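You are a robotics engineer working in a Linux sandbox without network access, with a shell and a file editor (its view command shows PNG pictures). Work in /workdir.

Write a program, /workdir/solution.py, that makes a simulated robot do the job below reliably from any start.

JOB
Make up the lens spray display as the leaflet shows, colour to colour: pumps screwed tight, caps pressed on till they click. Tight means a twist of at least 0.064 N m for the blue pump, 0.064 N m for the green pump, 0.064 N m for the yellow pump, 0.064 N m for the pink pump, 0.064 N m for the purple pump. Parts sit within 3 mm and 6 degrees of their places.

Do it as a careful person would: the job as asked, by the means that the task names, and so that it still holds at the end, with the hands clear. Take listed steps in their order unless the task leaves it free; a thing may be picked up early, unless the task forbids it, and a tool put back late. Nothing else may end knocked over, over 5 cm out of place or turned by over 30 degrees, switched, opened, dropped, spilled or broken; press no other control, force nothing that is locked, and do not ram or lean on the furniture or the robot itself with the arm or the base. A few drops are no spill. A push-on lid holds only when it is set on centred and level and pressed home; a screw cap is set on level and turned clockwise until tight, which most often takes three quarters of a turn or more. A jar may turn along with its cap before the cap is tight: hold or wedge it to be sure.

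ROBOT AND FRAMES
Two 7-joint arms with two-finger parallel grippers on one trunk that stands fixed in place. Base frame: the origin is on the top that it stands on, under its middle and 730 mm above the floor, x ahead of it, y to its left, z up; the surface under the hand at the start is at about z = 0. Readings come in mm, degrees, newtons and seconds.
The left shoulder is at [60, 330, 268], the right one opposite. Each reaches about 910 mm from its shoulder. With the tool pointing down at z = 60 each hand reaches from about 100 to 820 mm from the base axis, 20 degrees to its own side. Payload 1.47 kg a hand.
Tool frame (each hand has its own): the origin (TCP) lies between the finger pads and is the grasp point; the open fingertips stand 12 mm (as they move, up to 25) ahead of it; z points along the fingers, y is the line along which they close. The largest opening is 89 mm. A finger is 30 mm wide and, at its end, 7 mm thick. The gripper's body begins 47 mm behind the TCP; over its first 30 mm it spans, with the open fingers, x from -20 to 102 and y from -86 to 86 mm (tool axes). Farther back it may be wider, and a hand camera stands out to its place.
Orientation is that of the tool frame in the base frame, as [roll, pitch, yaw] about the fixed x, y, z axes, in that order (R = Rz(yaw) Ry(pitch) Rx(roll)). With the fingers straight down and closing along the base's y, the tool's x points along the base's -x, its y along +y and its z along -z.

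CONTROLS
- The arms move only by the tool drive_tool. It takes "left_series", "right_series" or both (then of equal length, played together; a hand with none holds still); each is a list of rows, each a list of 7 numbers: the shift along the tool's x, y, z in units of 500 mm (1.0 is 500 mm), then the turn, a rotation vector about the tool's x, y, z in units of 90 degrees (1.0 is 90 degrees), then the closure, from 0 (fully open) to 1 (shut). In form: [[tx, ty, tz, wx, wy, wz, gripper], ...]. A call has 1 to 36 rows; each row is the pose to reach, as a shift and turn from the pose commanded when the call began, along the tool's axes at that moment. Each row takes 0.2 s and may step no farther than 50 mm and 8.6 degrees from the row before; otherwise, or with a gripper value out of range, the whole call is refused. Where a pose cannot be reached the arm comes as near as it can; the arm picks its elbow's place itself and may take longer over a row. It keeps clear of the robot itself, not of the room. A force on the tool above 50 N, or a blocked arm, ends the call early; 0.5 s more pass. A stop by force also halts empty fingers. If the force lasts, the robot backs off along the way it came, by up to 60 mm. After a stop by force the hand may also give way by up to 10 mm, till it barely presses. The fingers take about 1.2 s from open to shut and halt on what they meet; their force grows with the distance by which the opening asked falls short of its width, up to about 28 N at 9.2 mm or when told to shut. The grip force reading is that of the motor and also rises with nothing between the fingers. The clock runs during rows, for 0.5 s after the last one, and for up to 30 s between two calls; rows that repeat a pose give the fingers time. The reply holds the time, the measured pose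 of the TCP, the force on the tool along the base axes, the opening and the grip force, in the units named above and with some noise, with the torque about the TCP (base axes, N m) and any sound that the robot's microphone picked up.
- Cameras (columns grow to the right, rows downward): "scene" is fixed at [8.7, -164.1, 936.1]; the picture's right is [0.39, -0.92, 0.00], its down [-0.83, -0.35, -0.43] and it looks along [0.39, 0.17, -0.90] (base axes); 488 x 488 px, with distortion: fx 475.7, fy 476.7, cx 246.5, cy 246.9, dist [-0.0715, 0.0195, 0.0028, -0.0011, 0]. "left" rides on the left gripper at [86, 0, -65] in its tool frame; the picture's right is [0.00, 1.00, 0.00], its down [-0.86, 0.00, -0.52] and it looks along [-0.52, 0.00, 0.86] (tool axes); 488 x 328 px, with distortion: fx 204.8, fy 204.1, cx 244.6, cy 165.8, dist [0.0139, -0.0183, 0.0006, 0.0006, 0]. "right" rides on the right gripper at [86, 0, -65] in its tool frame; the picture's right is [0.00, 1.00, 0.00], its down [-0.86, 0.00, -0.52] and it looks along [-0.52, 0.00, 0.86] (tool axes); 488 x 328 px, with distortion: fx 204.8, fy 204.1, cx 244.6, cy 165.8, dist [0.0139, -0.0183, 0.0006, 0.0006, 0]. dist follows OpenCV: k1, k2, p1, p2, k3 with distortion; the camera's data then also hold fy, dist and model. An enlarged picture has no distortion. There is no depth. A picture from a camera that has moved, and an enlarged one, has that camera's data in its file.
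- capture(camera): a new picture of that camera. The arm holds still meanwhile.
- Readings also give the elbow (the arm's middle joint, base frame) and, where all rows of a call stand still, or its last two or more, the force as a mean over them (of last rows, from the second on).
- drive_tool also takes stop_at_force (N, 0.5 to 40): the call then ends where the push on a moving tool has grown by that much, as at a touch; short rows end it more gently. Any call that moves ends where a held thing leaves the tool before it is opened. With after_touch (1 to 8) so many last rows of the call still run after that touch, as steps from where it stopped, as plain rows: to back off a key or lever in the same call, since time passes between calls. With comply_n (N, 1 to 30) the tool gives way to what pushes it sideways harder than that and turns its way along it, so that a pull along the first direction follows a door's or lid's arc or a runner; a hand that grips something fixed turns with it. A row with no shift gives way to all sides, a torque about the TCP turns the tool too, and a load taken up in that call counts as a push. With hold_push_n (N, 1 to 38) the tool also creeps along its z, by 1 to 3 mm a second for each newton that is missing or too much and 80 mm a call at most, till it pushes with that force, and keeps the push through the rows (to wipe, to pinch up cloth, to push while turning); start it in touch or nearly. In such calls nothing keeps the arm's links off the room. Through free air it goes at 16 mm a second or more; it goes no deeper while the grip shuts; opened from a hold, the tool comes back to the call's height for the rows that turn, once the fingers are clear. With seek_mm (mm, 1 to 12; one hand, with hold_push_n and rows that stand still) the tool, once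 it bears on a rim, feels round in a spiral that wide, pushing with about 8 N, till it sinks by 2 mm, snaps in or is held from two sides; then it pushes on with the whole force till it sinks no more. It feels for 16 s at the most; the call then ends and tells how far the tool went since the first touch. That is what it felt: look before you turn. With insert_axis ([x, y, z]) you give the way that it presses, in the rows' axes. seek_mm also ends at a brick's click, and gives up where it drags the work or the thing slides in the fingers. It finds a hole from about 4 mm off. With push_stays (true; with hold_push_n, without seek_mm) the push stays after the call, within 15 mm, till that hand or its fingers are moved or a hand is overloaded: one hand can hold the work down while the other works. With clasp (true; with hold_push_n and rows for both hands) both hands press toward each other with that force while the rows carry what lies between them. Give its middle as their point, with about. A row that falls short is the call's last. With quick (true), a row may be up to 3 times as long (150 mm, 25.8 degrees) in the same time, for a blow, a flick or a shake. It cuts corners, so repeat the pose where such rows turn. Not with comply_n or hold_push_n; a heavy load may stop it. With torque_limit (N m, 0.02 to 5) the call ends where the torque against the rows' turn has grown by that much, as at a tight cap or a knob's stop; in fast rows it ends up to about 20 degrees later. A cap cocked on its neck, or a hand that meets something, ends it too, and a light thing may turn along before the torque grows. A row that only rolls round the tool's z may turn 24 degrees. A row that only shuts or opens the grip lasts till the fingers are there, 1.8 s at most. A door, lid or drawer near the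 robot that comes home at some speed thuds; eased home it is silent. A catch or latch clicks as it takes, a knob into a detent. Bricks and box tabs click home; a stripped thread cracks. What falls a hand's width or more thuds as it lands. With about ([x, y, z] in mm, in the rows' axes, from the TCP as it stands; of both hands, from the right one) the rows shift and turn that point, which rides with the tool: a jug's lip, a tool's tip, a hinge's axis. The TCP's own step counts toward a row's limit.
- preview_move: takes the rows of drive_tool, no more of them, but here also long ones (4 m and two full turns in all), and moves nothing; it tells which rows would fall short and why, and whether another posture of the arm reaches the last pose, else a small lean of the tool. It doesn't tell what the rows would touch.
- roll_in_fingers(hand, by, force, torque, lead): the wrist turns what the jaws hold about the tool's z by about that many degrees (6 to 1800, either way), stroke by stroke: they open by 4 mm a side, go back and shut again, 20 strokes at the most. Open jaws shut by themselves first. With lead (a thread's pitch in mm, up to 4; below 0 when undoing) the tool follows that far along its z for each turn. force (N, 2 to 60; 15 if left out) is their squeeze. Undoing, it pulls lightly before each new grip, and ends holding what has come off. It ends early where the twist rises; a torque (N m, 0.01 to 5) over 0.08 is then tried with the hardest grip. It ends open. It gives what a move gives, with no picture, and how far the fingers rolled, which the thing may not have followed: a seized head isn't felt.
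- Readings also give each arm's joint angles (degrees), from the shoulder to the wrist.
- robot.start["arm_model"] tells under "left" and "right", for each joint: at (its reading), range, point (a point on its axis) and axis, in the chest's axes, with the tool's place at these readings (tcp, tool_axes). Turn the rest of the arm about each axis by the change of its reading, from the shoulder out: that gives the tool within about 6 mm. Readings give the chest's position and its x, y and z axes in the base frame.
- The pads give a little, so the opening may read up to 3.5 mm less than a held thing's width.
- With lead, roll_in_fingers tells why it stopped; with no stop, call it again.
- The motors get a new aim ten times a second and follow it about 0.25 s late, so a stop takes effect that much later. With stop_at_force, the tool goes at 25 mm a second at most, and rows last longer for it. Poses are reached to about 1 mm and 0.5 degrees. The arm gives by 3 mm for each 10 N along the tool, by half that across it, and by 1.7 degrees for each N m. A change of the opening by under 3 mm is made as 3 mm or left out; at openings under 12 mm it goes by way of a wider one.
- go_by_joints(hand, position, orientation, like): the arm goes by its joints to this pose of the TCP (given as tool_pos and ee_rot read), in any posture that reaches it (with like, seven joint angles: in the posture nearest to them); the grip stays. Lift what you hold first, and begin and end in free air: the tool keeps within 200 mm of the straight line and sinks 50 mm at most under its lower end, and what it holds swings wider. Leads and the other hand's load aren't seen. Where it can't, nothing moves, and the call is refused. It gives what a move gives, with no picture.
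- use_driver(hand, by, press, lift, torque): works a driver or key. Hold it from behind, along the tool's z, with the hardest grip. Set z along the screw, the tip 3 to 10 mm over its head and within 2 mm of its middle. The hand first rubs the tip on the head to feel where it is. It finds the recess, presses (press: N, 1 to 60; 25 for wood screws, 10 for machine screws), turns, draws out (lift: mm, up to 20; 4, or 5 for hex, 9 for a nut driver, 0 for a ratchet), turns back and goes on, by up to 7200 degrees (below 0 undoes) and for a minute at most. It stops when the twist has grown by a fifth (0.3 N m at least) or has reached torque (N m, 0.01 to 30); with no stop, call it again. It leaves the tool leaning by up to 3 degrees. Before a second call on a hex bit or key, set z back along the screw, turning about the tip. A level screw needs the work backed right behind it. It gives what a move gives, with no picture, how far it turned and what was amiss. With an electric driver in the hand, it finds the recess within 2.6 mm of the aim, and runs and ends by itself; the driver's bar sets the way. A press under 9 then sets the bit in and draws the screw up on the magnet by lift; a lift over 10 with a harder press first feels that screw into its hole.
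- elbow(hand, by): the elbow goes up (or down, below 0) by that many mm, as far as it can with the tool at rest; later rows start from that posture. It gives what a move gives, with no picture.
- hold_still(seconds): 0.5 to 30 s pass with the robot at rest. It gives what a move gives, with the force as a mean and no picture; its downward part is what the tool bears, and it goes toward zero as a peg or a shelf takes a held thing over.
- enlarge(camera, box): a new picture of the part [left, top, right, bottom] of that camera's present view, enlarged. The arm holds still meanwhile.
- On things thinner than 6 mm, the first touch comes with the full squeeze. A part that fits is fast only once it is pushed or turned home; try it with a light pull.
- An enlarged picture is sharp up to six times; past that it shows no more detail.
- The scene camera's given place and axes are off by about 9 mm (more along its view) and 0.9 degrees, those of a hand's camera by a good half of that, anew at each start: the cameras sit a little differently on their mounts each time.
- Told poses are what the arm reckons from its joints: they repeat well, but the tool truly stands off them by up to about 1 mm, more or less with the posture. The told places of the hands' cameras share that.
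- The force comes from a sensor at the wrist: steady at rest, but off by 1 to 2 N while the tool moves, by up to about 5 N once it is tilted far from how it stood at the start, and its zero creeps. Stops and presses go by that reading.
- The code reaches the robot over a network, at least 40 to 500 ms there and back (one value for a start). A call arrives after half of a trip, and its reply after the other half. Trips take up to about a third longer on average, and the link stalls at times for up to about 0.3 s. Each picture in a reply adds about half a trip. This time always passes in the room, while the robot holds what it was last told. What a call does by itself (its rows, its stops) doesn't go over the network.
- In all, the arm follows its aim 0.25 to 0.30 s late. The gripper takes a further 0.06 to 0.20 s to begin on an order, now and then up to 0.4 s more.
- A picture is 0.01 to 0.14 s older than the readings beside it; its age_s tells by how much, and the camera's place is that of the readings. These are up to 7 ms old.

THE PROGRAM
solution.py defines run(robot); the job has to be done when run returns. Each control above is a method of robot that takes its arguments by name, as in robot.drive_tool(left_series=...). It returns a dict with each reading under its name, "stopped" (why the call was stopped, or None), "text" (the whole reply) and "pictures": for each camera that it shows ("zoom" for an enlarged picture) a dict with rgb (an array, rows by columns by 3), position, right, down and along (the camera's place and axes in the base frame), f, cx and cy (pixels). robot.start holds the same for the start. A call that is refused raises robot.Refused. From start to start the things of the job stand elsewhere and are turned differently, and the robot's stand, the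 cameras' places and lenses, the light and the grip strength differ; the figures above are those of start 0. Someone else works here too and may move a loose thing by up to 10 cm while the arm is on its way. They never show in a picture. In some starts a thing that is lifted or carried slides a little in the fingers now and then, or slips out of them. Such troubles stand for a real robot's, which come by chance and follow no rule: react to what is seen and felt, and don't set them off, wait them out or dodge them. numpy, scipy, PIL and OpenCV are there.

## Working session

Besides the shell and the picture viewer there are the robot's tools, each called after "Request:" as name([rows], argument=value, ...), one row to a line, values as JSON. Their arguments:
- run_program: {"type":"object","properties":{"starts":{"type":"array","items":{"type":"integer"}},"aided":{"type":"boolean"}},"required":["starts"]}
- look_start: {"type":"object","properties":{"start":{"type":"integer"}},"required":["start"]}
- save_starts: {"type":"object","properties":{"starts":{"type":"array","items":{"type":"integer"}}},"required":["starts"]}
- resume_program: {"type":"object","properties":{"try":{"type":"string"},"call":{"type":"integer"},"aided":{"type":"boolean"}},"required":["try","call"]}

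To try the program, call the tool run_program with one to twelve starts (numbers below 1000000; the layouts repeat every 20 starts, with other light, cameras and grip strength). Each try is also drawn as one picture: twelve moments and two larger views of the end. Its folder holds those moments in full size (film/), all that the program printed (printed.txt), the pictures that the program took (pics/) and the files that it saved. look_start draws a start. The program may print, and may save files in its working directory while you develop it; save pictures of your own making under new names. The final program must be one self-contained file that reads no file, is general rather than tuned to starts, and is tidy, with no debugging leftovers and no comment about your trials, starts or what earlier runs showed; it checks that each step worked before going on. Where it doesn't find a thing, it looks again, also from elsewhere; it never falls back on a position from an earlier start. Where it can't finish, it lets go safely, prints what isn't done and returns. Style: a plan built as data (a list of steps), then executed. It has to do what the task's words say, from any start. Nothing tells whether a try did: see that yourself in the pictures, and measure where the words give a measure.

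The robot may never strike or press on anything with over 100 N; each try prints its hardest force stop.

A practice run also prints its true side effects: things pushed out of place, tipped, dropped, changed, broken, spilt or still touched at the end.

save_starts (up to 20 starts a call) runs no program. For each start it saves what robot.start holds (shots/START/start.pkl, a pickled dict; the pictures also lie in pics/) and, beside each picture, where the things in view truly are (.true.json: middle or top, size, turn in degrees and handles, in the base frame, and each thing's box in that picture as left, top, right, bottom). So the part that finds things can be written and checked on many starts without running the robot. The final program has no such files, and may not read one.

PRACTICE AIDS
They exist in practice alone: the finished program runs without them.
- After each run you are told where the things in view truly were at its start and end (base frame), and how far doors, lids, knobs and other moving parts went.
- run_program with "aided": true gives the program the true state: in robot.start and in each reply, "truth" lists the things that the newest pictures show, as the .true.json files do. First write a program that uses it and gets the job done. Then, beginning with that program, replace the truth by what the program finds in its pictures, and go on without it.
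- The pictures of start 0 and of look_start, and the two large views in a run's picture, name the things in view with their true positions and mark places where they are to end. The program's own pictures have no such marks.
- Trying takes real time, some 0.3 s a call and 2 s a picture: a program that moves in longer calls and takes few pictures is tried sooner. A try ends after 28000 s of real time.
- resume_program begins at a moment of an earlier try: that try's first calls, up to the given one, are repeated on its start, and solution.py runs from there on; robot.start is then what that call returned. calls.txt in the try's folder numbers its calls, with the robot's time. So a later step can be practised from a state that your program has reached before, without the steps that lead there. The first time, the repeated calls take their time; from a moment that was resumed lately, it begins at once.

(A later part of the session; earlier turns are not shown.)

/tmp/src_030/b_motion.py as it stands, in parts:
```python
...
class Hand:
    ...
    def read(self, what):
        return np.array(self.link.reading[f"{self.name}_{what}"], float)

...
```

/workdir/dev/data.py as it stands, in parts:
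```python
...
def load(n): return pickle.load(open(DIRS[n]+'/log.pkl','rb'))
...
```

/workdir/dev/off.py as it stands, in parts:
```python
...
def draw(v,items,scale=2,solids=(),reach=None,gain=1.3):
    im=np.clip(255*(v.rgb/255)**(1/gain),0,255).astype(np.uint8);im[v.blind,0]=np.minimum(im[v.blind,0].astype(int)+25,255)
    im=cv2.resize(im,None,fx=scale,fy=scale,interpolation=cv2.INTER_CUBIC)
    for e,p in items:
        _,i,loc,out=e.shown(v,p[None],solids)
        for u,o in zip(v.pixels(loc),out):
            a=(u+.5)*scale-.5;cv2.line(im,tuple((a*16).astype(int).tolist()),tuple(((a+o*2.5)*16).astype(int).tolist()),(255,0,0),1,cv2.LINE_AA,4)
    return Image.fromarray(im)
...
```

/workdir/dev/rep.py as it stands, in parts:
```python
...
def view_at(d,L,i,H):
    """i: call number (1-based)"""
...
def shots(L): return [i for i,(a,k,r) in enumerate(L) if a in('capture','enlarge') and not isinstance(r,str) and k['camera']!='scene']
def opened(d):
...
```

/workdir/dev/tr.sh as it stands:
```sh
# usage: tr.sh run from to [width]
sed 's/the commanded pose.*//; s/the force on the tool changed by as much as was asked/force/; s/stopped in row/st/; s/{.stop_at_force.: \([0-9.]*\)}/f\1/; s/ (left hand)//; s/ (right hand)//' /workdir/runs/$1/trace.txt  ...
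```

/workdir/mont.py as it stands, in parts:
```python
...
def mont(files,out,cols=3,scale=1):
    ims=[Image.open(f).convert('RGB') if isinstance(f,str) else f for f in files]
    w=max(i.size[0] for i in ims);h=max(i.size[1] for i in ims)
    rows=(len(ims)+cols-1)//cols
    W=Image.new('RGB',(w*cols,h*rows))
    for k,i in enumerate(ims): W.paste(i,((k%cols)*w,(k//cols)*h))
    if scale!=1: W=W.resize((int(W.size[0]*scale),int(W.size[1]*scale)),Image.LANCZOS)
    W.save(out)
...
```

Request:
run_program(starts=[53,55,56,62,64,65,66,67,68,69,70,71], aided=true)

```text
start 53: the program ran to its end; ended at 169 s after 101 calls; force stops 0; side effects: none; picture: runs/031_start53/film.png
truly, at the start (base frame, mm): counter block middle [402.0, 15.0, 14.0], turned -93.0 degrees; blue bottle middle [324.0, 267.0, 39.0], turned 134.0 degrees; green bottle middle [502.0, 201.0, 39.0], turned -10.0 degrees; yellow bottle middle [166.0, 160.0, 39.0], turned 122.0 degrees; pink bottle middle [267.0, 261.0, 39.0], turned 161.0 degrees; purple bottle middle [498.0, 300.0, 39.0], turned -147.0 degrees; header card middle [396.0, -205.0, 83.0], turned -18.0 degrees; blue pump middle [316.0, -51.0, 12.0], turned -104.0 degrees; blue cap middle [294.0, 55.0, 12.0], turned 161.0 degrees; green pump middle [425.0, 217.0, 12.0], turned 109.0 degrees; green cap middle [240.0, -221.0, 12.0], turned 130.0 degrees; yellow pump middle [189.0, 52.0, 12.0], turned -40.0 degrees; yellow cap middle [262.0, 5.0, 12.0], turned 71.0 degrees; pink pump middle [339.0, 207.0, 12.0], turned -51.0 degrees; pink cap middle [233.0, -115.0, 12.0], turned 152.0 degrees; purple pump middle [143.0, -83.0, 12.0], turned 15.0 degrees
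truly, at the end (base frame, mm): counter block middle [403.0, 15.0, 14.0], turned -93.0 degrees; blue bottle middle [324.0, 267.0, 39.0], turned 134.0 degrees; green bottle middle [502.0, 201.0, 39.0], turned -10.0 degrees; yellow bottle middle [166.0, 160.0, 39.0], turned 122.0 degrees; pink bottle middle [267.0, 261.0, 39.0], turned 161.0 degrees; purple bottle middle [498.0, 300.0, 39.0], turned -147.0 degrees; header card middle [429.0, 11.0, 98.0], turned 86.0 degrees; blue pump middle [316.0, -51.0, 12.0], turned -104.0 degrees; blue cap middle [294.0, 55.0, 12.0], turned 161.0 degrees; green pump middle [425.0, 217.0, 12.0], turned 109.0 degrees; green cap middle [240.0, -221.0, 12.0], turned 130.0 degrees; yellow pump middle [189.0, 52.0, 12.0], turned -40.0 degrees; yellow cap middle [262.0, 5.0, 12.0], turned 71.0 degrees; pink pump middle [339.0, 207.0, 12.0], turned -51.0 degrees; pink cap middle [233.0, -115.0, 12.0], turned 152.0 degrees; purple pump middle [143.0, -83.0, 12.0], turned 15.0 degrees
  65  118.4 !! inspect : the card does not sit in its place
  65  118.4 search ['card']
  98  161.7 !! slot card (card) : the card is not found
Not done: slot card (card), since the card is not found.
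calls 101 t 168.9 cpu 60 seeks 0

start 55: the program ran to its end; ended at 222 s after 130 calls; force stops 0; side effects: none; picture: runs/031_start55/film.png
truly, at the start (base frame, mm): counter block middle [384.0, -121.0, 14.0], turned -88.0 degrees; blue bottle middle [311.0, 146.0, 39.0], turned -130.0 degrees; green bottle middle [267.0, 244.0, 39.0], turned 72.0 degrees; yellow bottle middle [125.0, 190.0, 39.0], turned -13.0 degrees; pink bottle middle [278.0, 32.0, 39.0], turned 154.0 degrees; purple bottle middle [145.0, 63.0, 39.0], turned 10.0 degrees; header card middle [437.0, -303.0, 83.0], turned 0.0 degrees; blue pump middle [303.0, 100.0, 12.0], turned 0.0 degrees; blue cap middle [127.0, -24.0, 12.0], turned 31.0 degrees; green pump middle [262.0, -99.0, 12.0], turned -98.0 degrees; green cap middle [309.0, -20.0, 12.0], turned -157.0 degrees; yellow pump middle [536.0, -126.0, 49.0], turned 57.0 degrees; yellow cap middle [249.0, -175.0, 12.0], turned 153.0 degrees; pink pump middle [213.0, 164.0, 12.0], turned 145.0 degrees; pink cap middle [460.0, -244.0, 12.0], turned 24.0 degrees; purple pump middle [458.0, 35.0, 12.0], turned 91.0 degrees
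truly, at the end (base frame, mm): counter block middle [384.0, -121.0, 14.0], turned -88.0 degrees; blue bottle middle [311.0, 146.0, 39.0], turned -130.0 degrees; green bottle middle [267.0, 244.0, 39.0], turned 72.0 degrees; yellow bottle middle [125.0, 190.0, 39.0], turned -13.0 degrees; pink bottle middle [278.0, 32.0, 39.0], turned 154.0 degrees; purple bottle middle [145.0, 63.0, 39.0], turned 10.0 degrees; header card middle [411.0, -110.0, 98.0], turned 92.0 degrees; blue pump middle [303.0, 100.0, 12.0], turned 0.0 degrees; blue cap middle [127.0, -24.0, 12.0], turned 31.0 degrees; green pump middle [262.0, -99.0, 12.0], turned -98.0 degrees; green cap middle [309.0, -20.0, 12.0], turned -157.0 degrees; yellow pump middle [536.0, -126.0, 49.0], turned 57.0 degrees; yellow cap middle [249.0, -175.0, 12.0], turned 153.0 degrees; pink pump middle [213.0, 164.0, 12.0], turned 145.0 degrees; pink cap middle [460.0, -244.0, 12.0], turned 24.0 degrees; purple pump middle [458.0, 35.0, 12.0], turned 91.0 degrees
  94  161.6 !! inspect : the card does not sit in its place
  94  161.6 search ['card']
 127  212.8 !! slot card (card) : the card is not found
Not done: slot card (card), since the card is not found.
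calls 130 t 221.1 cpu 69 seeks 0

start 56: the program ran to its end; ended at 165 s after 101 calls; force stops 0; side effects: none; picture: runs/031_start56/film.png
truly, at the start (base frame, mm): counter block middle [331.0, 2.0, 14.0], turned -91.0 degrees; blue bottle middle [382.0, 208.0, 39.0], turned 159.0 degrees; green bottle middle [220.0, -44.0, 39.0], turned -46.0 degrees; yellow bottle middle [317.0, 201.0, 39.0], turned 35.0 degrees; pink bottle middle [140.0, -32.0, 39.0], turned -172.0 degrees; purple bottle middle [202.0, 314.0, 39.0], turned -50.0 degrees; header card middle [399.0, -230.0, 83.0], turned -9.0 degrees; blue pump middle [454.0, 219.0, 12.0], turned 71.0 degrees; blue cap middle [112.0, 39.0, 12.0], turned 106.0 degrees; green pump middle [221.0, -196.0, 12.0], turned -22.0 degrees; green cap middle [256.0, 60.0, 12.0], turned -86.0 degrees; yellow pump middle [207.0, 37.0, 12.0], turned 101.0 degrees; yellow cap middle [199.0, -107.0, 12.0], turned -154.0 degrees; pink pump middle [408.0, -36.0, 12.0], turned 83.0 degrees; pink cap middle [209.0, 264.0, 12.0], turned -34.0 degrees; purple pump middle [235.0, 200.0, 12.0], turned -14.0 degrees
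truly, at the end (base frame, mm): counter block middle [331.0, 2.0, 14.0], turned -91.0 degrees; blue bottle middle [382.0, 208.0, 39.0], turned 159.0 degrees; green bottle middle [220.0, -44.0, 39.0], turned -46.0 degrees; yellow bottle middle [317.0, 201.0, 39.0], turned 35.0 degrees; pink bottle middle [140.0, -32.0, 39.0], turned -172.0 degrees; purple bottle middle [202.0, 314.0, 39.0], turned -50.0 degrees; header card middle [359.0, 1.0, 98.0], turned 89.0 degrees; blue pump middle [454.0, 219.0, 12.0], turned 71.0 degrees; blue cap middle [112.0, 39.0, 12.0], turned 106.0 degrees; green pump middle [221.0, -196.0, 12.0], turned -22.0 degrees; green cap middle [256.0, 60.0, 12.0], turned -86.0 degrees; yellow pump middle [207.0, 37.0, 12.0], turned 101.0 degrees; yellow cap middle [199.0, -107.0, 12.0], turned -154.0 degrees; pink pump middle [408.0, -36.0, 12.0], turned 83.0 degrees; pink cap middle [209.0, 264.0, 12.0], turned -34.0 degrees; purple pump middle [235.0, 200.0, 12.0], turned -14.0 degrees
  65  115.7 !! inspect : the card does not sit in its place
  65  115.7 search ['card']
  98  157.6 !! slot card (card) : the card is not found
Not done: slot card (card), since the card is not found.
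calls 101 t 164.2 cpu 49 seeks 0

start 62: the program ran to its end; ended at 198 s after 101 calls; force stops 0; side effects: none; picture: runs/031_start62/film.png
truly, at the start (base frame, mm): counter block middle [330.0, -30.0, 14.0], turned -90.0 degrees; blue bottle middle [401.0, 178.0, 39.0], turned 44.0 degrees; green bottle middle [108.0, 142.0, 39.0], turned -178.0 degrees; yellow bottle middle [348.0, 221.0, 39.0], turned -76.0 degrees; pink bottle middle [445.0, 262.0, 39.0], turned 110.0 degrees; purple bottle middle [246.0, 195.0, 39.0], turned -147.0 degrees; header card middle [330.0, -253.0, 83.0], turned 0.0 degrees; blue pump middle [156.0, 211.0, 12.0], turned -24.0 degrees; blue cap middle [436.0, -311.0, 12.0], turned 51.0 degrees; green cap middle [281.0, -195.0, 12.0], turned 25.0 degrees; yellow pump middle [234.0, -15.0, 12.0], turned 3.0 degrees; yellow cap middle [243.0, 59.0, 12.0], turned -6.0 degrees; pink pump middle [410.0, 94.0, 12.0], turned -69.0 degrees; pink cap middle [154.0, -59.0, 12.0], turned 90.0 degrees; purple pump middle [106.0, -30.0, 12.0], turned -89.0 degrees; purple cap middle [164.0, 289.0, 12.0], turned 177.0 degrees
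truly, at the end (base frame, mm): counter block middle [330.0, -30.0, 14.0], turned -90.0 degrees; blue bottle middle [401.0, 178.0, 39.0], turned 44.0 degrees; green bottle middle [108.0, 142.0, 39.0], turned -178.0 degrees; yellow bottle middle [348.0, 221.0, 39.0], turned -76.0 degrees; pink bottle middle [445.0, 262.0, 39.0], turned 110.0 degrees; purple bottle middle [246.0, 195.0, 39.0], turned -147.0 degrees; header card middle [357.0, -30.0, 98.0], turned -90.0 degrees; blue pump middle [156.0, 211.0, 12.0], turned -24.0 degrees; blue cap middle [436.0, -311.0, 12.0], turned 51.0 degrees; green pump middle [171.0, -241.0, 12.0], turned 77.0 degrees; green cap middle [281.0, -195.0, 12.0], turned 25.0 degrees; yellow pump middle [234.0, -15.0, 12.0], turned 3.0 degrees; yellow cap middle [243.0, 59.0, 12.0], turned -6.0 degrees; pink pump middle [410.0, 94.0, 12.0], turned -69.0 degrees; pink cap middle [154.0, -59.0, 12.0], turned 90.0 degrees; purple pump middle [106.0, -30.0, 12.0], turned -89.0 degrees
  65  137.0 !! inspect : the card does not sit in its place
  65  137.0 search ['card']
  98  188.4 !! slot card (card) : the card is not found
Not done: slot card (card), since the card is not found.
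calls 101 t 196.7 cpu 50 seeks 0

start 64: the program ran to its end; ended at 183 s after 101 calls; force stops 0; side effects: none; picture: runs/031_start64/film.png
truly, at the start (base frame, mm): counter block middle [330.0, 20.0, 14.0], turned -90.0 degrees; blue bottle middle [465.0, 310.0, 39.0], turned -60.0 degrees; green bottle middle [229.0, 186.0, 39.0], turned 128.0 degrees; yellow bottle middle [225.0, 315.0, 39.0], turned -72.0 degrees; pink bottle middle [395.0, 315.0, 39.0], turned 44.0 degrees; purple bottle middle [35.0, 213.0, 39.0], turned -88.0 degrees; header card middle [355.0, -241.0, 83.0], turned 31.0 degrees; blue pump middle [329.0, 219.0, 11.0], turned 113.0 degrees; blue cap middle [65.0, 71.0, 12.0], turned -33.0 degrees; green pump middle [425.0, -111.0, 12.0], turned 146.0 degrees; green cap middle [400.0, -11.0, 12.0], turned 70.0 degrees; yellow pump middle [467.0, 220.0, 12.0], turned -97.0 degrees; yellow cap middle [179.0, -162.0, 12.0], turned -48.0 degrees; pink pump middle [386.0, 232.0, 11.0], turned -9.0 degrees; pink cap middle [239.0, 54.0, 12.0], turned -45.0 degrees; purple pump middle [499.0, 44.0, 12.0], turned 90.0 degrees
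truly, at the end (base frame, mm): counter block middle [330.0, 20.0, 14.0], turned -90.0 degrees; blue bottle middle [465.0, 310.0, 39.0], turned -60.0 degrees; green bottle middle [229.0, 186.0, 39.0], turned 128.0 degrees; yellow bottle middle [225.0, 315.0, 39.0], turned -72.0 degrees; pink bottle middle [395.0, 315.0, 39.0], turned 44.0 degrees; purple bottle middle [35.0, 213.0, 39.0], turned -88.0 degrees; header card middle [357.0, 20.0, 98.0], turned -90.0 degrees; blue pump middle [329.0, 219.0, 11.0], turned 113.0 degrees; blue cap middle [65.0, 71.0, 12.0], turned -33.0 degrees; green pump middle [425.0, -111.0, 12.0], turned 146.0 degrees; green cap middle [400.0, -11.0, 12.0], turned 70.0 degrees; yellow cap middle [179.0, -162.0, 12.0], turned -48.0 degrees; pink pump middle [386.0, 232.0, 11.0], turned -9.0 degrees; pink cap middle [239.0, 54.0, 12.0], turned -45.0 degrees; purple pump middle [499.0, 44.0, 12.0], turned 90.0 degrees; purple cap middle [76.0, -48.0, 12.0], turned -162.0 degrees
  65  127.2 !! inspect : the card does not sit in its place
  65  127.2 search ['card']
  98  175.1 !! slot card (card) : the card is not found
Not done: slot card (card), since the card is not found.
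calls 101 t 182.5 cpu 59 seeks 0

start 65: the program ran to its end; ended at 180 s after 100 calls; force stops 0; side effects: none; picture: runs/031_start65/film.png
truly, at the start (base frame, mm): counter block middle [380.0, 20.0, 14.0], turned -90.0 degrees; blue bottle middle [399.0, 271.0, 39.0], turned 64.0 degrees; green bottle middle [323.0, 291.0, 39.0], turned 85.0 degrees; yellow bottle middle [296.0, 82.0, 39.0], turned -170.0 degrees; pink bottle middle [260.0, 280.0, 39.0], turned -81.0 degrees; purple bottle middle [480.0, 207.0, 39.0], turned -59.0 degrees; header card middle [343.0, -235.0, 83.0], turned -31.0 degrees; blue pump middle [468.0, 12.0, 12.0], turned -88.0 degrees; blue cap middle [189.0, 48.0, 12.0], turned 18.0 degrees; green pump middle [258.0, -11.0, 12.0], turned -36.0 degrees; green cap middle [189.0, -86.0, 12.0], turned -73.0 degrees; yellow pump middle [492.0, 279.0, 12.0], turned -158.0 degrees; yellow cap middle [165.0, 100.0, 12.0], turned 13.0 degrees; pink pump middle [371.0, 212.0, 12.0], turned -20.0 degrees; pink cap middle [448.0, 131.0, 12.0], turned 65.0 degrees; purple pump middle [269.0, 158.0, 12.0], turned 138.0 degrees
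truly, at the end (base frame, mm): counter block middle [380.0, 20.0, 14.0], turned -90.0 degrees; blue bottle middle [399.0, 271.0, 39.0], turned 64.0 degrees; green bottle middle [323.0, 291.0, 39.0], turned 85.0 degrees; yellow bottle middle [296.0, 82.0, 39.0], turned -170.0 degrees; pink bottle middle [260.0, 280.0, 39.0], turned -81.0 degrees; purple bottle middle [480.0, 207.0, 39.0], turned -59.0 degrees; header card middle [412.0, 20.0, 98.0], turned 90.0 degrees; blue pump middle [468.0, 12.0, 12.0], turned -88.0 degrees; blue cap middle [189.0, 48.0, 12.0], turned 18.0 degrees; green pump middle [258.0, -11.0, 12.0], turned -36.0 degrees; green cap middle [189.0, -86.0, 12.0], turned -73.0 degrees; yellow pump middle [492.0, 279.0, 12.0], turned -158.0 degrees; yellow cap middle [165.0, 100.0, 12.0], turned 13.0 degrees; pink pump middle [371.0, 212.0, 12.0], turned -20.0 degrees; purple pump middle [269.0, 158.0, 12.0], turned 138.0 degrees; purple cap middle [172.0, 212.0, 12.0], turned -124.0 degrees
  64  124.6 !! inspect : the card does not sit in its place
  64  124.6 search ['card']
  97  171.9 !! slot card (card) : the card is not found
Not done: slot card (card), since the card is not found.
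calls 100 t 179.6 cpu 54 seeks 0

start 66: the program ran to its end; ended at 199 s after 101 calls; force stops 0; side effects: none; picture: runs/031_start66/film.png
truly, at the start (base frame, mm): counter block middle [287.0, 33.0, 14.0], turned -82.0 degrees; blue bottle middle [102.0, 81.0, 39.0], turned -53.0 degrees; green bottle middle [165.0, 146.0, 39.0], turned -54.0 degrees; yellow bottle middle [392.0, 145.0, 39.0], turned -7.0 degrees; pink bottle middle [458.0, 324.0, 39.0], turned -140.0 degrees; purple bottle middle [233.0, 244.0, 39.0], turned 4.0 degrees; header card middle [315.0, -243.0, 83.0], turned 2.0 degrees; blue pump middle [494.0, 201.0, 12.0], turned 97.0 degrees; blue cap middle [384.0, 90.0, 12.0], turned 137.0 degrees; green pump middle [497.0, 114.0, 11.0], turned -20.0 degrees; green cap middle [178.0, -63.0, 12.0], turned 90.0 degrees; yellow pump middle [177.0, 67.0, 12.0], turned -130.0 degrees; yellow cap middle [440.0, -176.0, 12.0], turned -112.0 degrees; pink pump middle [417.0, 213.0, 12.0], turned 24.0 degrees; pink cap middle [90.0, -14.0, 12.0], turned 38.0 degrees; purple pump middle [464.0, -138.0, 11.0], turned -82.0 degrees
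truly, at the end (base frame, mm): counter block middle [287.0, 33.0, 14.0], turned -82.0 degrees; blue bottle middle [102.0, 81.0, 39.0], turned -53.0 degrees; green bottle middle [165.0, 146.0, 39.0], turned -54.0 degrees; yellow bottle middle [392.0, 145.0, 39.0], turned -7.0 degrees; pink bottle middle [458.0, 324.0, 39.0], turned -140.0 degrees; purple bottle middle [233.0, 244.0, 39.0], turned 4.0 degrees; header card middle [330.0, -368.0, 86.0], turned 90.0 degrees; blue pump middle [494.0, 201.0, 12.0], turned 97.0 degrees; blue cap middle [384.0, 90.0, 12.0], turned 137.0 degrees; green pump middle [497.0, 114.0, 11.0], turned -20.0 degrees; green cap middle [178.0, -63.0, 12.0], turned 90.0 degrees; yellow pump middle [177.0, 67.0, 12.0], turned -130.0 degrees; yellow cap middle [440.0, -176.0, 12.0], turned -112.0 degrees; pink pump middle [417.0, 213.0, 12.0], turned 24.0 degrees; pink cap middle [90.0, -14.0, 12.0], turned 38.0 degrees; purple pump middle [464.0, -138.0, 11.0], turned -82.0 degrees
  65  139.4 !! inspect : the card does not sit in its place
  65  139.4 search ['card']
  98  190.9 !! slot card (card) : the card is not found
Not done: slot card (card), since the card is not found.
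calls 101 t 198.5 cpu 63 seeks 0

start 67: the program ran to its end; ended at 168 s after 103 calls; force stops 0; side effects: none; picture: runs/031_start67/film.png
truly, at the start (base frame, mm): counter block middle [348.0, -13.0, 14.0], turned -99.0 degrees; blue bottle middle [327.0, 263.0, 39.0], turned 31.0 degrees; green bottle middle [247.0, 228.0, 39.0], turned 174.0 degrees; yellow bottle middle [254.0, 113.0, 39.0], turned 8.0 degrees; pink bottle middle [525.0, 270.0, 39.0], turned 47.0 degrees; purple bottle middle [444.0, 312.0, 39.0], turned -160.0 degrees; header card middle [355.0, -193.0, 83.0], turned 2.0 degrees; blue pump middle [352.0, -284.0, 12.0], turned -172.0 degrees; blue cap middle [510.0, -158.0, 12.0], turned 151.0 degrees; green pump middle [454.0, 49.0, 12.0], turned -117.0 degrees; green cap middle [171.0, -116.0, 12.0], turned -96.0 degrees; yellow pump middle [227.0, -63.0, 12.0], turned 17.0 degrees; yellow cap middle [133.0, 136.0, 12.0], turned -140.0 degrees; pink pump middle [568.0, -168.0, 12.0], turned -93.0 degrees; pink cap middle [186.0, 123.0, 12.0], turned 52.0 degrees; purple pump middle [401.0, 194.0, 12.0], turned 164.0 degrees
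truly, at the end (base frame, mm): counter block middle [348.0, -13.0, 14.0], turned -99.0 degrees; blue bottle middle [327.0, 263.0, 39.0], turned 31.0 degrees; green bottle middle [247.0, 228.0, 39.0], turned 174.0 degrees; yellow bottle middle [253.0, 113.0, 39.0], turned 8.0 degrees; pink bottle middle [525.0, 270.0, 39.0], turned 47.0 degrees; purple bottle middle [444.0, 312.0, 39.0], turned -160.0 degrees; header card middle [290.0, 0.0, 54.0], turned -104.0 degrees; blue pump middle [352.0, -284.0, 12.0], turned -172.0 degrees; blue cap middle [510.0, -158.0, 12.0], turned 151.0 degrees; green pump middle [454.0, 49.0, 12.0], turned -117.0 degrees; green cap middle [171.0, -116.0, 12.0], turned -96.0 degrees; yellow cap middle [133.0, 136.0, 12.0], turned -140.0 degrees; pink pump middle [568.0, -168.0, 12.0], turned -93.0 degrees; pink cap middle [186.0, 123.0, 12.0], turned 52.0 degrees; purple pump middle [401.0, 194.0, 12.0], turned 164.0 degrees; purple cap middle [509.0, 195.0, 12.0], turned -160.0 degrees
  65  117.8 !! inspect : the card does not sit in its place
  65  117.8 search ['card']
  98  160.7 !! slot card (card) : the card is not found
Not done: slot card (card), since the card is not found.
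calls 103 t 167.2 cpu 54 seeks 0

start 68: the program ran to its end; ended at 172 s after 99 calls; force stops 0; side effects: none; picture: runs/031_start68/film.png
truly, at the start (base frame, mm): counter block middle [336.0, -18.0, 14.0], turned 80.0 degrees; blue bottle middle [278.0, 159.0, 39.0], turned -56.0 degrees; green bottle middle [216.0, 45.0, 39.0], turned -68.0 degrees; yellow bottle middle [425.0, 292.0, 39.0], turned 169.0 degrees; pink bottle middle [180.0, 168.0, 39.0], turned 11.0 degrees; purple bottle middle [395.0, 192.0, 39.0], turned 155.0 degrees; header card middle [345.0, -217.0, 83.0], turned -2.0 degrees; blue pump middle [479.0, 26.0, 49.0], turned -74.0 degrees; blue cap middle [442.0, 74.0, 12.0], turned -125.0 degrees; green pump middle [222.0, -33.0, 12.0], turned -58.0 degrees; yellow pump middle [441.0, -82.0, 12.0], turned -34.0 degrees; yellow cap middle [479.0, -161.0, 12.0], turned -22.0 degrees; pink pump middle [325.0, 276.0, 12.0], turned 155.0 degrees; pink cap middle [111.0, 27.0, 12.0], turned -170.0 degrees; purple pump middle [496.0, 232.0, 12.0], turned 136.0 degrees; purple cap middle [196.0, 110.0, 12.0], turned 160.0 degrees
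truly, at the end (base frame, mm): counter block middle [336.0, -18.0, 14.0], turned 80.0 degrees; blue bottle middle [278.0, 159.0, 39.0], turned -56.0 degrees; green bottle middle [216.0, 45.0, 39.0], turned -68.0 degrees; yellow bottle middle [425.0, 292.0, 39.0], turned 169.0 degrees; pink bottle middle [180.0, 168.0, 39.0], turned 11.0 degrees; purple bottle middle [395.0, 192.0, 39.0], turned 155.0 degrees; header card middle [310.0, -12.0, 98.0], turned -100.0 degrees; blue pump middle [479.0, 26.0, 49.0], turned -74.0 degrees; blue cap middle [442.0, 74.0, 12.0], turned -125.0 degrees; green pump middle [222.0, -33.0, 12.0], turned -58.0 degrees; green cap middle [91.0, 186.0, 12.0], turned -6.0 degrees; yellow pump middle [441.0, -82.0, 12.0], turned -34.0 degrees; yellow cap middle [479.0, -161.0, 12.0], turned -22.0 degrees; pink pump middle [325.0, 276.0, 12.0], turned 155.0 degrees; pink cap middle [111.0, 27.0, 12.0], turned -170.0 degrees; purple pump middle [496.0, 232.0, 12.0], turned 136.0 degrees
  63  123.5 !! inspect : the card does not sit in its place
  63  123.5 search ['card']
  96  167.0 !! slot card (card) : the card is not found
Not done: slot card (card), since the card is not found.
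calls 99 t 171.1 cpu 58 seeks 0

start 69: the program ran to its end; ended at 175 s after 102 calls; force stops 0; side effects: none; picture: runs/031_start69/film.png
truly, at the start (base frame, mm): counter block middle [337.0, 64.0, 14.0], turned -85.0 degrees; blue bottle middle [249.0, 211.0, 39.0], turned 134.0 degrees; green bottle middle [89.0, 241.0, 39.0], turned 87.0 degrees; yellow bottle middle [237.0, -37.0, 39.0], turned 15.0 degrees; pink bottle middle [174.0, 172.0, 39.0], turned 127.0 degrees; purple bottle middle [368.0, 244.0, 39.0], turned -120.0 degrees; header card middle [426.0, -215.0, 83.0], turned -3.0 degrees; blue pump middle [492.0, -147.0, 12.0], turned -26.0 degrees; blue cap middle [264.0, -199.0, 12.0], turned 173.0 degrees; green pump middle [495.0, 122.0, 12.0], turned 81.0 degrees; green cap middle [214.0, -158.0, 12.0], turned -55.0 degrees; yellow pump middle [423.0, -144.0, 12.0], turned -152.0 degrees; yellow cap middle [233.0, 60.0, 12.0], turned -104.0 degrees; pink pump middle [448.0, 242.0, 12.0], turned -88.0 degrees; pink cap middle [358.0, -111.0, 12.0], turned 15.0 degrees; purple pump middle [127.0, -29.0, 12.0], turned -21.0 degrees
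truly, at the end (base frame, mm): counter block middle [336.0, 64.0, 14.0], turned -85.0 degrees; blue bottle middle [249.0, 211.0, 39.0], turned 134.0 degrees; green bottle middle [89.0, 241.0, 39.0], turned 87.0 degrees; yellow bottle middle [237.0, -37.0, 39.0], turned 15.0 degrees; pink bottle middle [174.0, 172.0, 39.0], turned 127.0 degrees; purple bottle middle [368.0, 244.0, 39.0], turned -120.0 degrees; header card middle [331.0, -379.0, 80.0], turned -90.0 degrees; blue pump middle [492.0, -147.0, 12.0], turned -26.0 degrees; blue cap middle [264.0, -199.0, 12.0], turned 173.0 degrees; green pump middle [495.0, 122.0, 12.0], turned 81.0 degrees; green cap middle [214.0, -158.0, 12.0], turned -55.0 degrees; yellow pump middle [423.0, -144.0, 12.0], turned -152.0 degrees; yellow cap middle [233.0, 60.0, 12.0], turned -104.0 degrees; pink pump middle [448.0, 242.0, 12.0], turned -88.0 degrees; pink cap middle [358.0, -111.0, 12.0], turned 15.0 degrees; purple pump middle [127.0, -29.0, 12.0], turned -21.0 degrees
  66  123.8 !! inspect : the card does not sit in its place
  66  123.8 search ['card']
  99  167.9 !! slot card (card) : the card is not found
Not done: slot card (card), since the card is not found.
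calls 102 t 174.7 cpu 71 seeks 0

start 70: the program ran to its end; ended at 150 s after 63 calls; force stops 0; side effects: none; picture: runs/031_start70/film.png
truly, at the start (base frame, mm): counter block middle [360.0, -65.0, 14.0], turned -89.0 degrees; blue bottle middle [321.0, 156.0, 39.0], turned 178.0 degrees; green bottle middle [267.0, 115.0, 39.0], turned -92.0 degrees; yellow bottle middle [395.0, 150.0, 39.0], turned 6.0 degrees; pink bottle middle [276.0, 24.0, 39.0], turned -165.0 degrees; purple bottle middle [90.0, 91.0, 39.0], turned -98.0 degrees; header card middle [379.0, -350.0, 83.0], turned 1.0 degrees; blue pump middle [446.0, -123.0, 12.0], turned 85.0 degrees; blue cap middle [232.0, -231.0, 12.0], turned 72.0 degrees; green pump middle [386.0, -258.0, 12.0], turned -178.0 degrees; green cap middle [287.0, -68.0, 12.0], turned 99.0 degrees; yellow pump middle [445.0, 19.0, 12.0], turned 71.0 degrees; yellow cap middle [108.0, -75.0, 12.0], turned -155.0 degrees; pink pump middle [450.0, 119.0, 12.0], turned 95.0 degrees; pink cap middle [160.0, 9.0, 12.0], turned 127.0 degrees; purple pump middle [523.0, -311.0, 12.0], turned 89.0 degrees
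truly, at the end (base frame, mm): counter block middle [360.0, -65.0, 14.0], turned -89.0 degrees; blue bottle middle [321.0, 156.0, 39.0], turned 178.0 degrees; green bottle middle [267.0, 115.0, 39.0], turned -92.0 degrees; yellow bottle middle [395.0, 150.0, 39.0], turned 6.0 degrees; pink bottle middle [276.0, 24.0, 39.0], turned -165.0 degrees; purple bottle middle [90.0, 91.0, 39.0], turned -98.0 degrees; header card middle [389.0, -66.0, 88.0], turned -89.0 degrees; blue pump middle [446.0, -123.0, 12.0], turned 85.0 degrees; blue cap middle [232.0, -231.0, 12.0], turned 72.0 degrees; green pump middle [386.0, -258.0, 12.0], turned -178.0 degrees; green cap middle [287.0, -68.0, 12.0], turned 99.0 degrees; yellow pump middle [445.0, 19.0, 12.0], turned 71.0 degrees; yellow cap middle [108.0, -75.0, 12.0], turned -155.0 degrees; pink pump middle [450.0, 119.0, 12.0], turned 95.0 degrees; pink cap middle [160.0, 9.0, 12.0], turned 127.0 degrees; purple pump middle [523.0, -311.0, 12.0], turned 89.0 degrees
The display is made up.
calls 63 t 148.7 cpu 61 seeks 0

start 71: the program ran to its end; ended at 190 s after 103 calls; force stops 0; side effects: none; picture: runs/031_start71/film.png
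truly, at the start (base frame, mm): counter block middle [300.0, 57.0, 14.0], turned -91.0 degrees; blue bottle middle [256.0, 294.0, 39.0], turned -61.0 degrees; green bottle middle [170.0, -27.0, 39.0], turned 71.0 degrees; yellow bottle middle [394.0, 297.0, 39.0], turned 97.0 degrees; pink bottle middle [46.0, 238.0, 39.0], turned -43.0 degrees; purple bottle middle [88.0, 160.0, 39.0], turned -178.0 degrees; header card middle [336.0, -217.0, 83.0], turned 0.0 degrees; blue pump middle [337.0, -128.0, 12.0], turned -84.0 degrees; blue cap middle [227.0, 241.0, 12.0], turned 121.0 degrees; green pump middle [379.0, -306.0, 12.0], turned -56.0 degrees; green cap middle [211.0, -111.0, 12.0], turned 176.0 degrees; yellow pump middle [152.0, 103.0, 12.0], turned 17.0 degrees; yellow cap middle [307.0, 268.0, 12.0], turned 26.0 degrees; pink pump middle [141.0, 235.0, 12.0], turned -171.0 degrees; pink cap middle [224.0, -4.0, 12.0], turned 1.0 degrees; purple pump middle [411.0, 176.0, 12.0], turned -19.0 degrees
truly, at the end (base frame, mm): counter block middle [300.0, 57.0, 14.0], turned -91.0 degrees; blue bottle middle [256.0, 294.0, 39.0], turned -61.0 degrees; green bottle middle [170.0, -27.0, 39.0], turned 71.0 degrees; yellow bottle middle [394.0, 297.0, 39.0], turned 97.0 degrees; pink bottle middle [46.0, 238.0, 39.0], turned -43.0 degrees; purple bottle middle [88.0, 160.0, 39.0], turned -178.0 degrees; header card middle [329.0, -326.0, 90.0], turned 90.0 degrees; blue pump middle [337.0, -128.0, 12.0], turned -84.0 degrees; blue cap middle [227.0, 241.0, 12.0], turned 121.0 degrees; green pump middle [379.0, -306.0, 12.0], turned -56.0 degrees; green cap middle [211.0, -111.0, 12.0], turned 176.0 degrees; yellow pump middle [152.0, 103.0, 12.0], turned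 17.0 degrees; yellow cap middle [307.0, 268.0, 12.0], turned 26.0 degrees; pink pump middle [141.0, 235.0, 12.0], turned -171.0 degrees; pink cap middle [224.0, -4.0, 12.0], turned 1.0 degrees; purple pump middle [411.0, 176.0, 12.0], turned -19.0 degrees
  67  134.4 !! inspect : the card does not sit in its place
  67  134.4 search ['card']
 100  182.2 !! slot card (card) : the card is not found
Not done: slot card (card), since the card is not found.
calls 103 t 189.4 cpu 59 seeks 0
```

```bash
cd /workdir; for n in 53 70 66; do echo "== $n"; awk '/MARK hover/{f=1} /STEP inspect/{f=0} f' runs/031_start$n/trace.txt | sed 's/the commanded pose.*//; s/the force on the tool changed by as much as was asked/force/; s/stopped in row/st/; s/{.stop_at_force.: \([0-9.]*\)}/f\1/' | cut -c1-220; done; grep -c "MARK hover" runs/031*/trace.txt | tr '\n' ' ';  grep -h " width" runs/031*/trace.txt | awk '{printf $4" "}'
python3 - <<'E'
import pickle
for n in (53,70):
  L=pickle.load(open(f'/workdir/runs/031_start{n}/log.pkl','rb'))
  for i,(a,k,r) in enumerate(L[:62]):
    if i>52 and 'right_series' in k: print(n,i,len(k['right_series']),k['right_series'][-1][6],r['t'],r['right_tool_pos'],r['right_gripper_width'],r['right_gripper_force'],[(t['centre'],t['tilt']) for t in r.get('truth',[]) if 'card' in t['name']],[l for l in r['text'].split('\n') if not l.startswith(('left_','right_','chest','t:'))])
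E
```

```text
== 53
  50  100.8 MARK hover
  53  100.8   refind block 0.85 3 [ 0.6  0.2  0.  -0.   0.  -0.2]  err [ 1.2 -0.8 -0.2] tilt 0/0
  53  100.8   sight [-0.2  0.   0.3 -0.1  0.2 -0. ]
  54  104.3     r drive f2.5 [433.3  62.4 171.4] w 2.90 F [-0.4 -0.2 -0.6] M [0.06, 0.03, 0.01] []
  55  107.4     r drive f3 [433.1  57.3 152. ] w 2.90 F [-0.5 -0.5  0.3] M [0.04, -0.03, 0.0] ["st 12 (right hand): force; 
  56  108.2 width 2.90
  57  109.7 width 2.90
== 70
  49  126.5 MARK hover
  52  126.5   refind block 0.83 3 [ 1.   0.  -0.   0.   0.  -0.5]  err [ 1.  -0.5 -0.5] tilt 0/0
  52  126.5   sight [ 0.  -0.1 -0.6 -0.1  0.3 -0.1]
  53  132.2     r drive f2.5 [387.4 -13.1 169.4] w 3.00 F [ 0.3  0.  -0.3] M [0.04, 0.06, 0.01] ['head pan, tilt: [-9.9, 63.0]']
  54  134.2     r drive f3 [387.6 -13.8 164.8] w 3.00 F [ 0.2 -0.6  0.8] M [-0.27, 0.02, 0.0] ['head pan, tilt: [-9.9, 63.0]', "st 5 (right hand): force; 
  55  135.9     r drive {} [387.5 -12.5 164.3] w 3.00 F [ 0.2 -0.1  0.8] M [-0.18, 0.05, 0.01] ['head pan, tilt: [-9.9, 63.0]']
  55  135.9 width 3.00
  56  137.7     r drive {} [387.5 -12.5 164.3] w 3.00 F [0.2 0.1 0.8] M [-0.16, 0.05, 0.0] ['head pan, tilt: [-9.9, 63.0]']
  56  137.7 width 3.00
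  57  140.7     r drive {} [387.8 -12.8 209. ] w 3.00 F [ 0.1  0.2 -0.5] M [-0.01, 0.03, -0.01] ['head pan, tilt: [-9.9, 63.0]']
  58  142.1     r drive {} [387.5 -12.6 264.4] w 3.00 F [ 0.2  0.  -0.6] M [0.02, 0.02, 0.0] ['head pan, tilt: [-9.9, 63.0]']
== 66
  49  113.5 MARK hover
  52  113.5   refind block 0.85 3 [ 0.5  0.5 -0.  -0.   0.   0.1]  err [-0.9 -0.4 -0.1] tilt 0/0
  52  113.5   sight [ 0.  -0.1 -0.2 -0.2  0.1 -0. ]
  53  118.1     r drive f2.5 [305.3  87.9 171.8] w 2.80 F [ 0.2  0.1 -0.7] M [0.0, 0.02, 0.0] []
  54  121.1     r drive f3 [307.7  81.5 152.8] w 2.80 F [-0.1  0.3  0.2] M [-0.04, 0.0, -0.02] ["st 11 (right hand): force; 
  55  122.7 width 2.80
  56  124.3 width 2.80
runs/031_start53/trace.txt:1 runs/031_start55/trace.txt:7 runs/031_start56/trace.txt:1 runs/031_start62/trace.txt:1 runs/031_start64/trace.txt:1 runs/031_start65/trace.txt:1 runs/031_start66/trace.txt:1 runs/031_start67/trace.txt:1 runs/031_start68/trace.txt:1 runs/031_start69/trace.txt:1 runs/031_start70/trace.txt:1 runs/031_start71/trace.txt:1 2.90 2.90 2.90 2.90 2.70 2.70 2.70 2.70 2.80 2.80 2.90 2.90 2.80 2.80 2.70 2.70 2.70 2.70 3.10 3.10 3.00 3.00 3.00 3.00 53 53 10 1.0 104.3 [433.3, 62.4, 171.4] 2.9 24.9 [([430.0, 15.0, 109.0], 2)] ["right joints allow a turn about the tool's z of: [250.0, -140.0]"]
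53 54 13 1.0 107.4 [433.1, 57.3, 152.0] 2.9 24.5 [([430.0, 12.0, 88.0], 0)] ["right joints allow a turn about the tool's z of: [250.0, -140.0]", "stopped in row 12 (right hand): the force on the tool changed by as much as was asked; the commanded pose now lies on the row's line, as far along as the tool got"]
53 55 1 0.949438 108.2 [433.1, 57.3, 152.0] 2.9 13.7 [([430.0, 12.0, 88.0], 0)] ["right joints allow a turn about the tool's z of: [250.0, -140.0]"]
53 56 4 0.949438 109.7 [433.1, 57.3, 152.0] 2.9 14.1 [([430.0, 12.0, 88.0], 0)] ["right joints allow a turn about the tool's z of: [250.0, -140.0]"]
53 57 10 0.949438 112.4 [433.1, 56.9, 196.9] 2.9 13.9 [([430.0, 12.0, 133.0], 0)] ["right joints allow a turn about the tool's z of: [220.0, -140.0]"]
53 58 2 0.949438 113.4 [433.0, 56.5, 251.7] 2.9 13.8 [([430.0, 12.0, 188.0], 0)] ["right joints allow a turn about the tool's z of: [220.0, -130.0]"]
53 61 1 0.0 115.9 [433.3, 56.7, 251.7] 88.7 0.0 [([429.0, 11.0, 98.0], 6)] ["right joints allow a turn about the tool's z of: [220.0, -130.0]"]
70 53 12 1.0 134.2 [387.6, -13.8, 164.8] 3.0 25.1 [([388.0, -83.0, 104.0], 3)] ["right joints allow a turn about the tool's z of: [220.0, -130.0]", 'head pan, tilt: [-9.9, 63.0]', "stopped in row 5 (right hand): the force on the tool changed by as much as was asked; the commanded pose now lies on the row's line, as far along as the tool got"]
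70 54 1 0.949438 135.9 [387.5, -12.5, 164.3] 3.0 14.1 [([388.0, -82.0, 104.0], 3)] ["right joints allow a turn about the tool's z of: [220.0, -130.0]", 'head pan, tilt: [-9.9, 63.0]']
70 55 4 0.949438 137.7 [387.5, -12.5, 164.3] 3.0 14.1 [([388.0, -82.0, 104.0], 3)] ["right joints allow a turn about the tool's z of: [220.0, -130.0]", 'head pan, tilt: [-9.9, 63.0]']
70 56 10 0.949438 140.7 [387.8, -12.8, 209.0] 3.0 13.5 [([388.0, -82.0, 148.0], 3)] ["right joints allow a turn about the tool's z of: [220.0, -130.0]", 'head pan, tilt: [-9.9, 63.0]']
70 57 2 0.949438 142.1 [387.5, -12.6, 264.4] 3.0 13.8 [([388.0, -82.0, 203.0], 3)] ["right joints allow a turn about the tool's z of: [220.0, -130.0]", 'head pan, tilt: [-9.9, 63.0]']
70 60 1 0.0 146.0 [387.8, -12.7, 264.0] 88.8 0.0 [([389.0, -66.0, 88.0], 1)] ["right joints allow a turn about the tool's z of: [220.0, -130.0]", 'head pan, tilt: [-9.9, 63.0]']
```

```bash
cd /workdir && cat > /tmp/t1.py <<'E'
exec(open('/workdir/dev/rep.py').read())
ims=[]
for d in ('031_start53','031_start70','031_start68'):
    L,H,blk=opened(d);N=pickle.load(open(f'/workdir/runs/{d}/notes.pkl','rb'))[0];S=shots(L)
    pre=S[25]
    for i in (pre,S[27],N['i']+2,N['i']+3):
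        v=view_at(d,L,i,H);ims.append(draw(v,[],scale=1,gain=1.1));print(d,i,v.box,v.focal)
mont(ims,"/tmp/a.png",4)
E
python3 /tmp/t1.py
```

```text
031_start53 39 [78, 58, 398, 273] 309.5
031_start53 41 [192, 222, 351, 328] 628.8
031_start53 51 [165, 68, 308, 164] 697.2
031_start53 52 [201, 48, 282, 103] 1216.4
031_start70 38 [82, 53, 415, 277] 297.2
031_start70 40 [186, 234, 326, 328] 711.1
031_start70 50 [158, 66, 331, 182] 576.8
031_start70 51 [205, 46, 286, 101] 1216.4
031_start68 37 [89, 60, 400, 268] 320.7
031_start68 39 [182, 232, 325, 328] 696.5
031_start68 49 [179, 72, 324, 170] 683.2
031_start68 50 [207, 53, 288, 108] 1216.4
```

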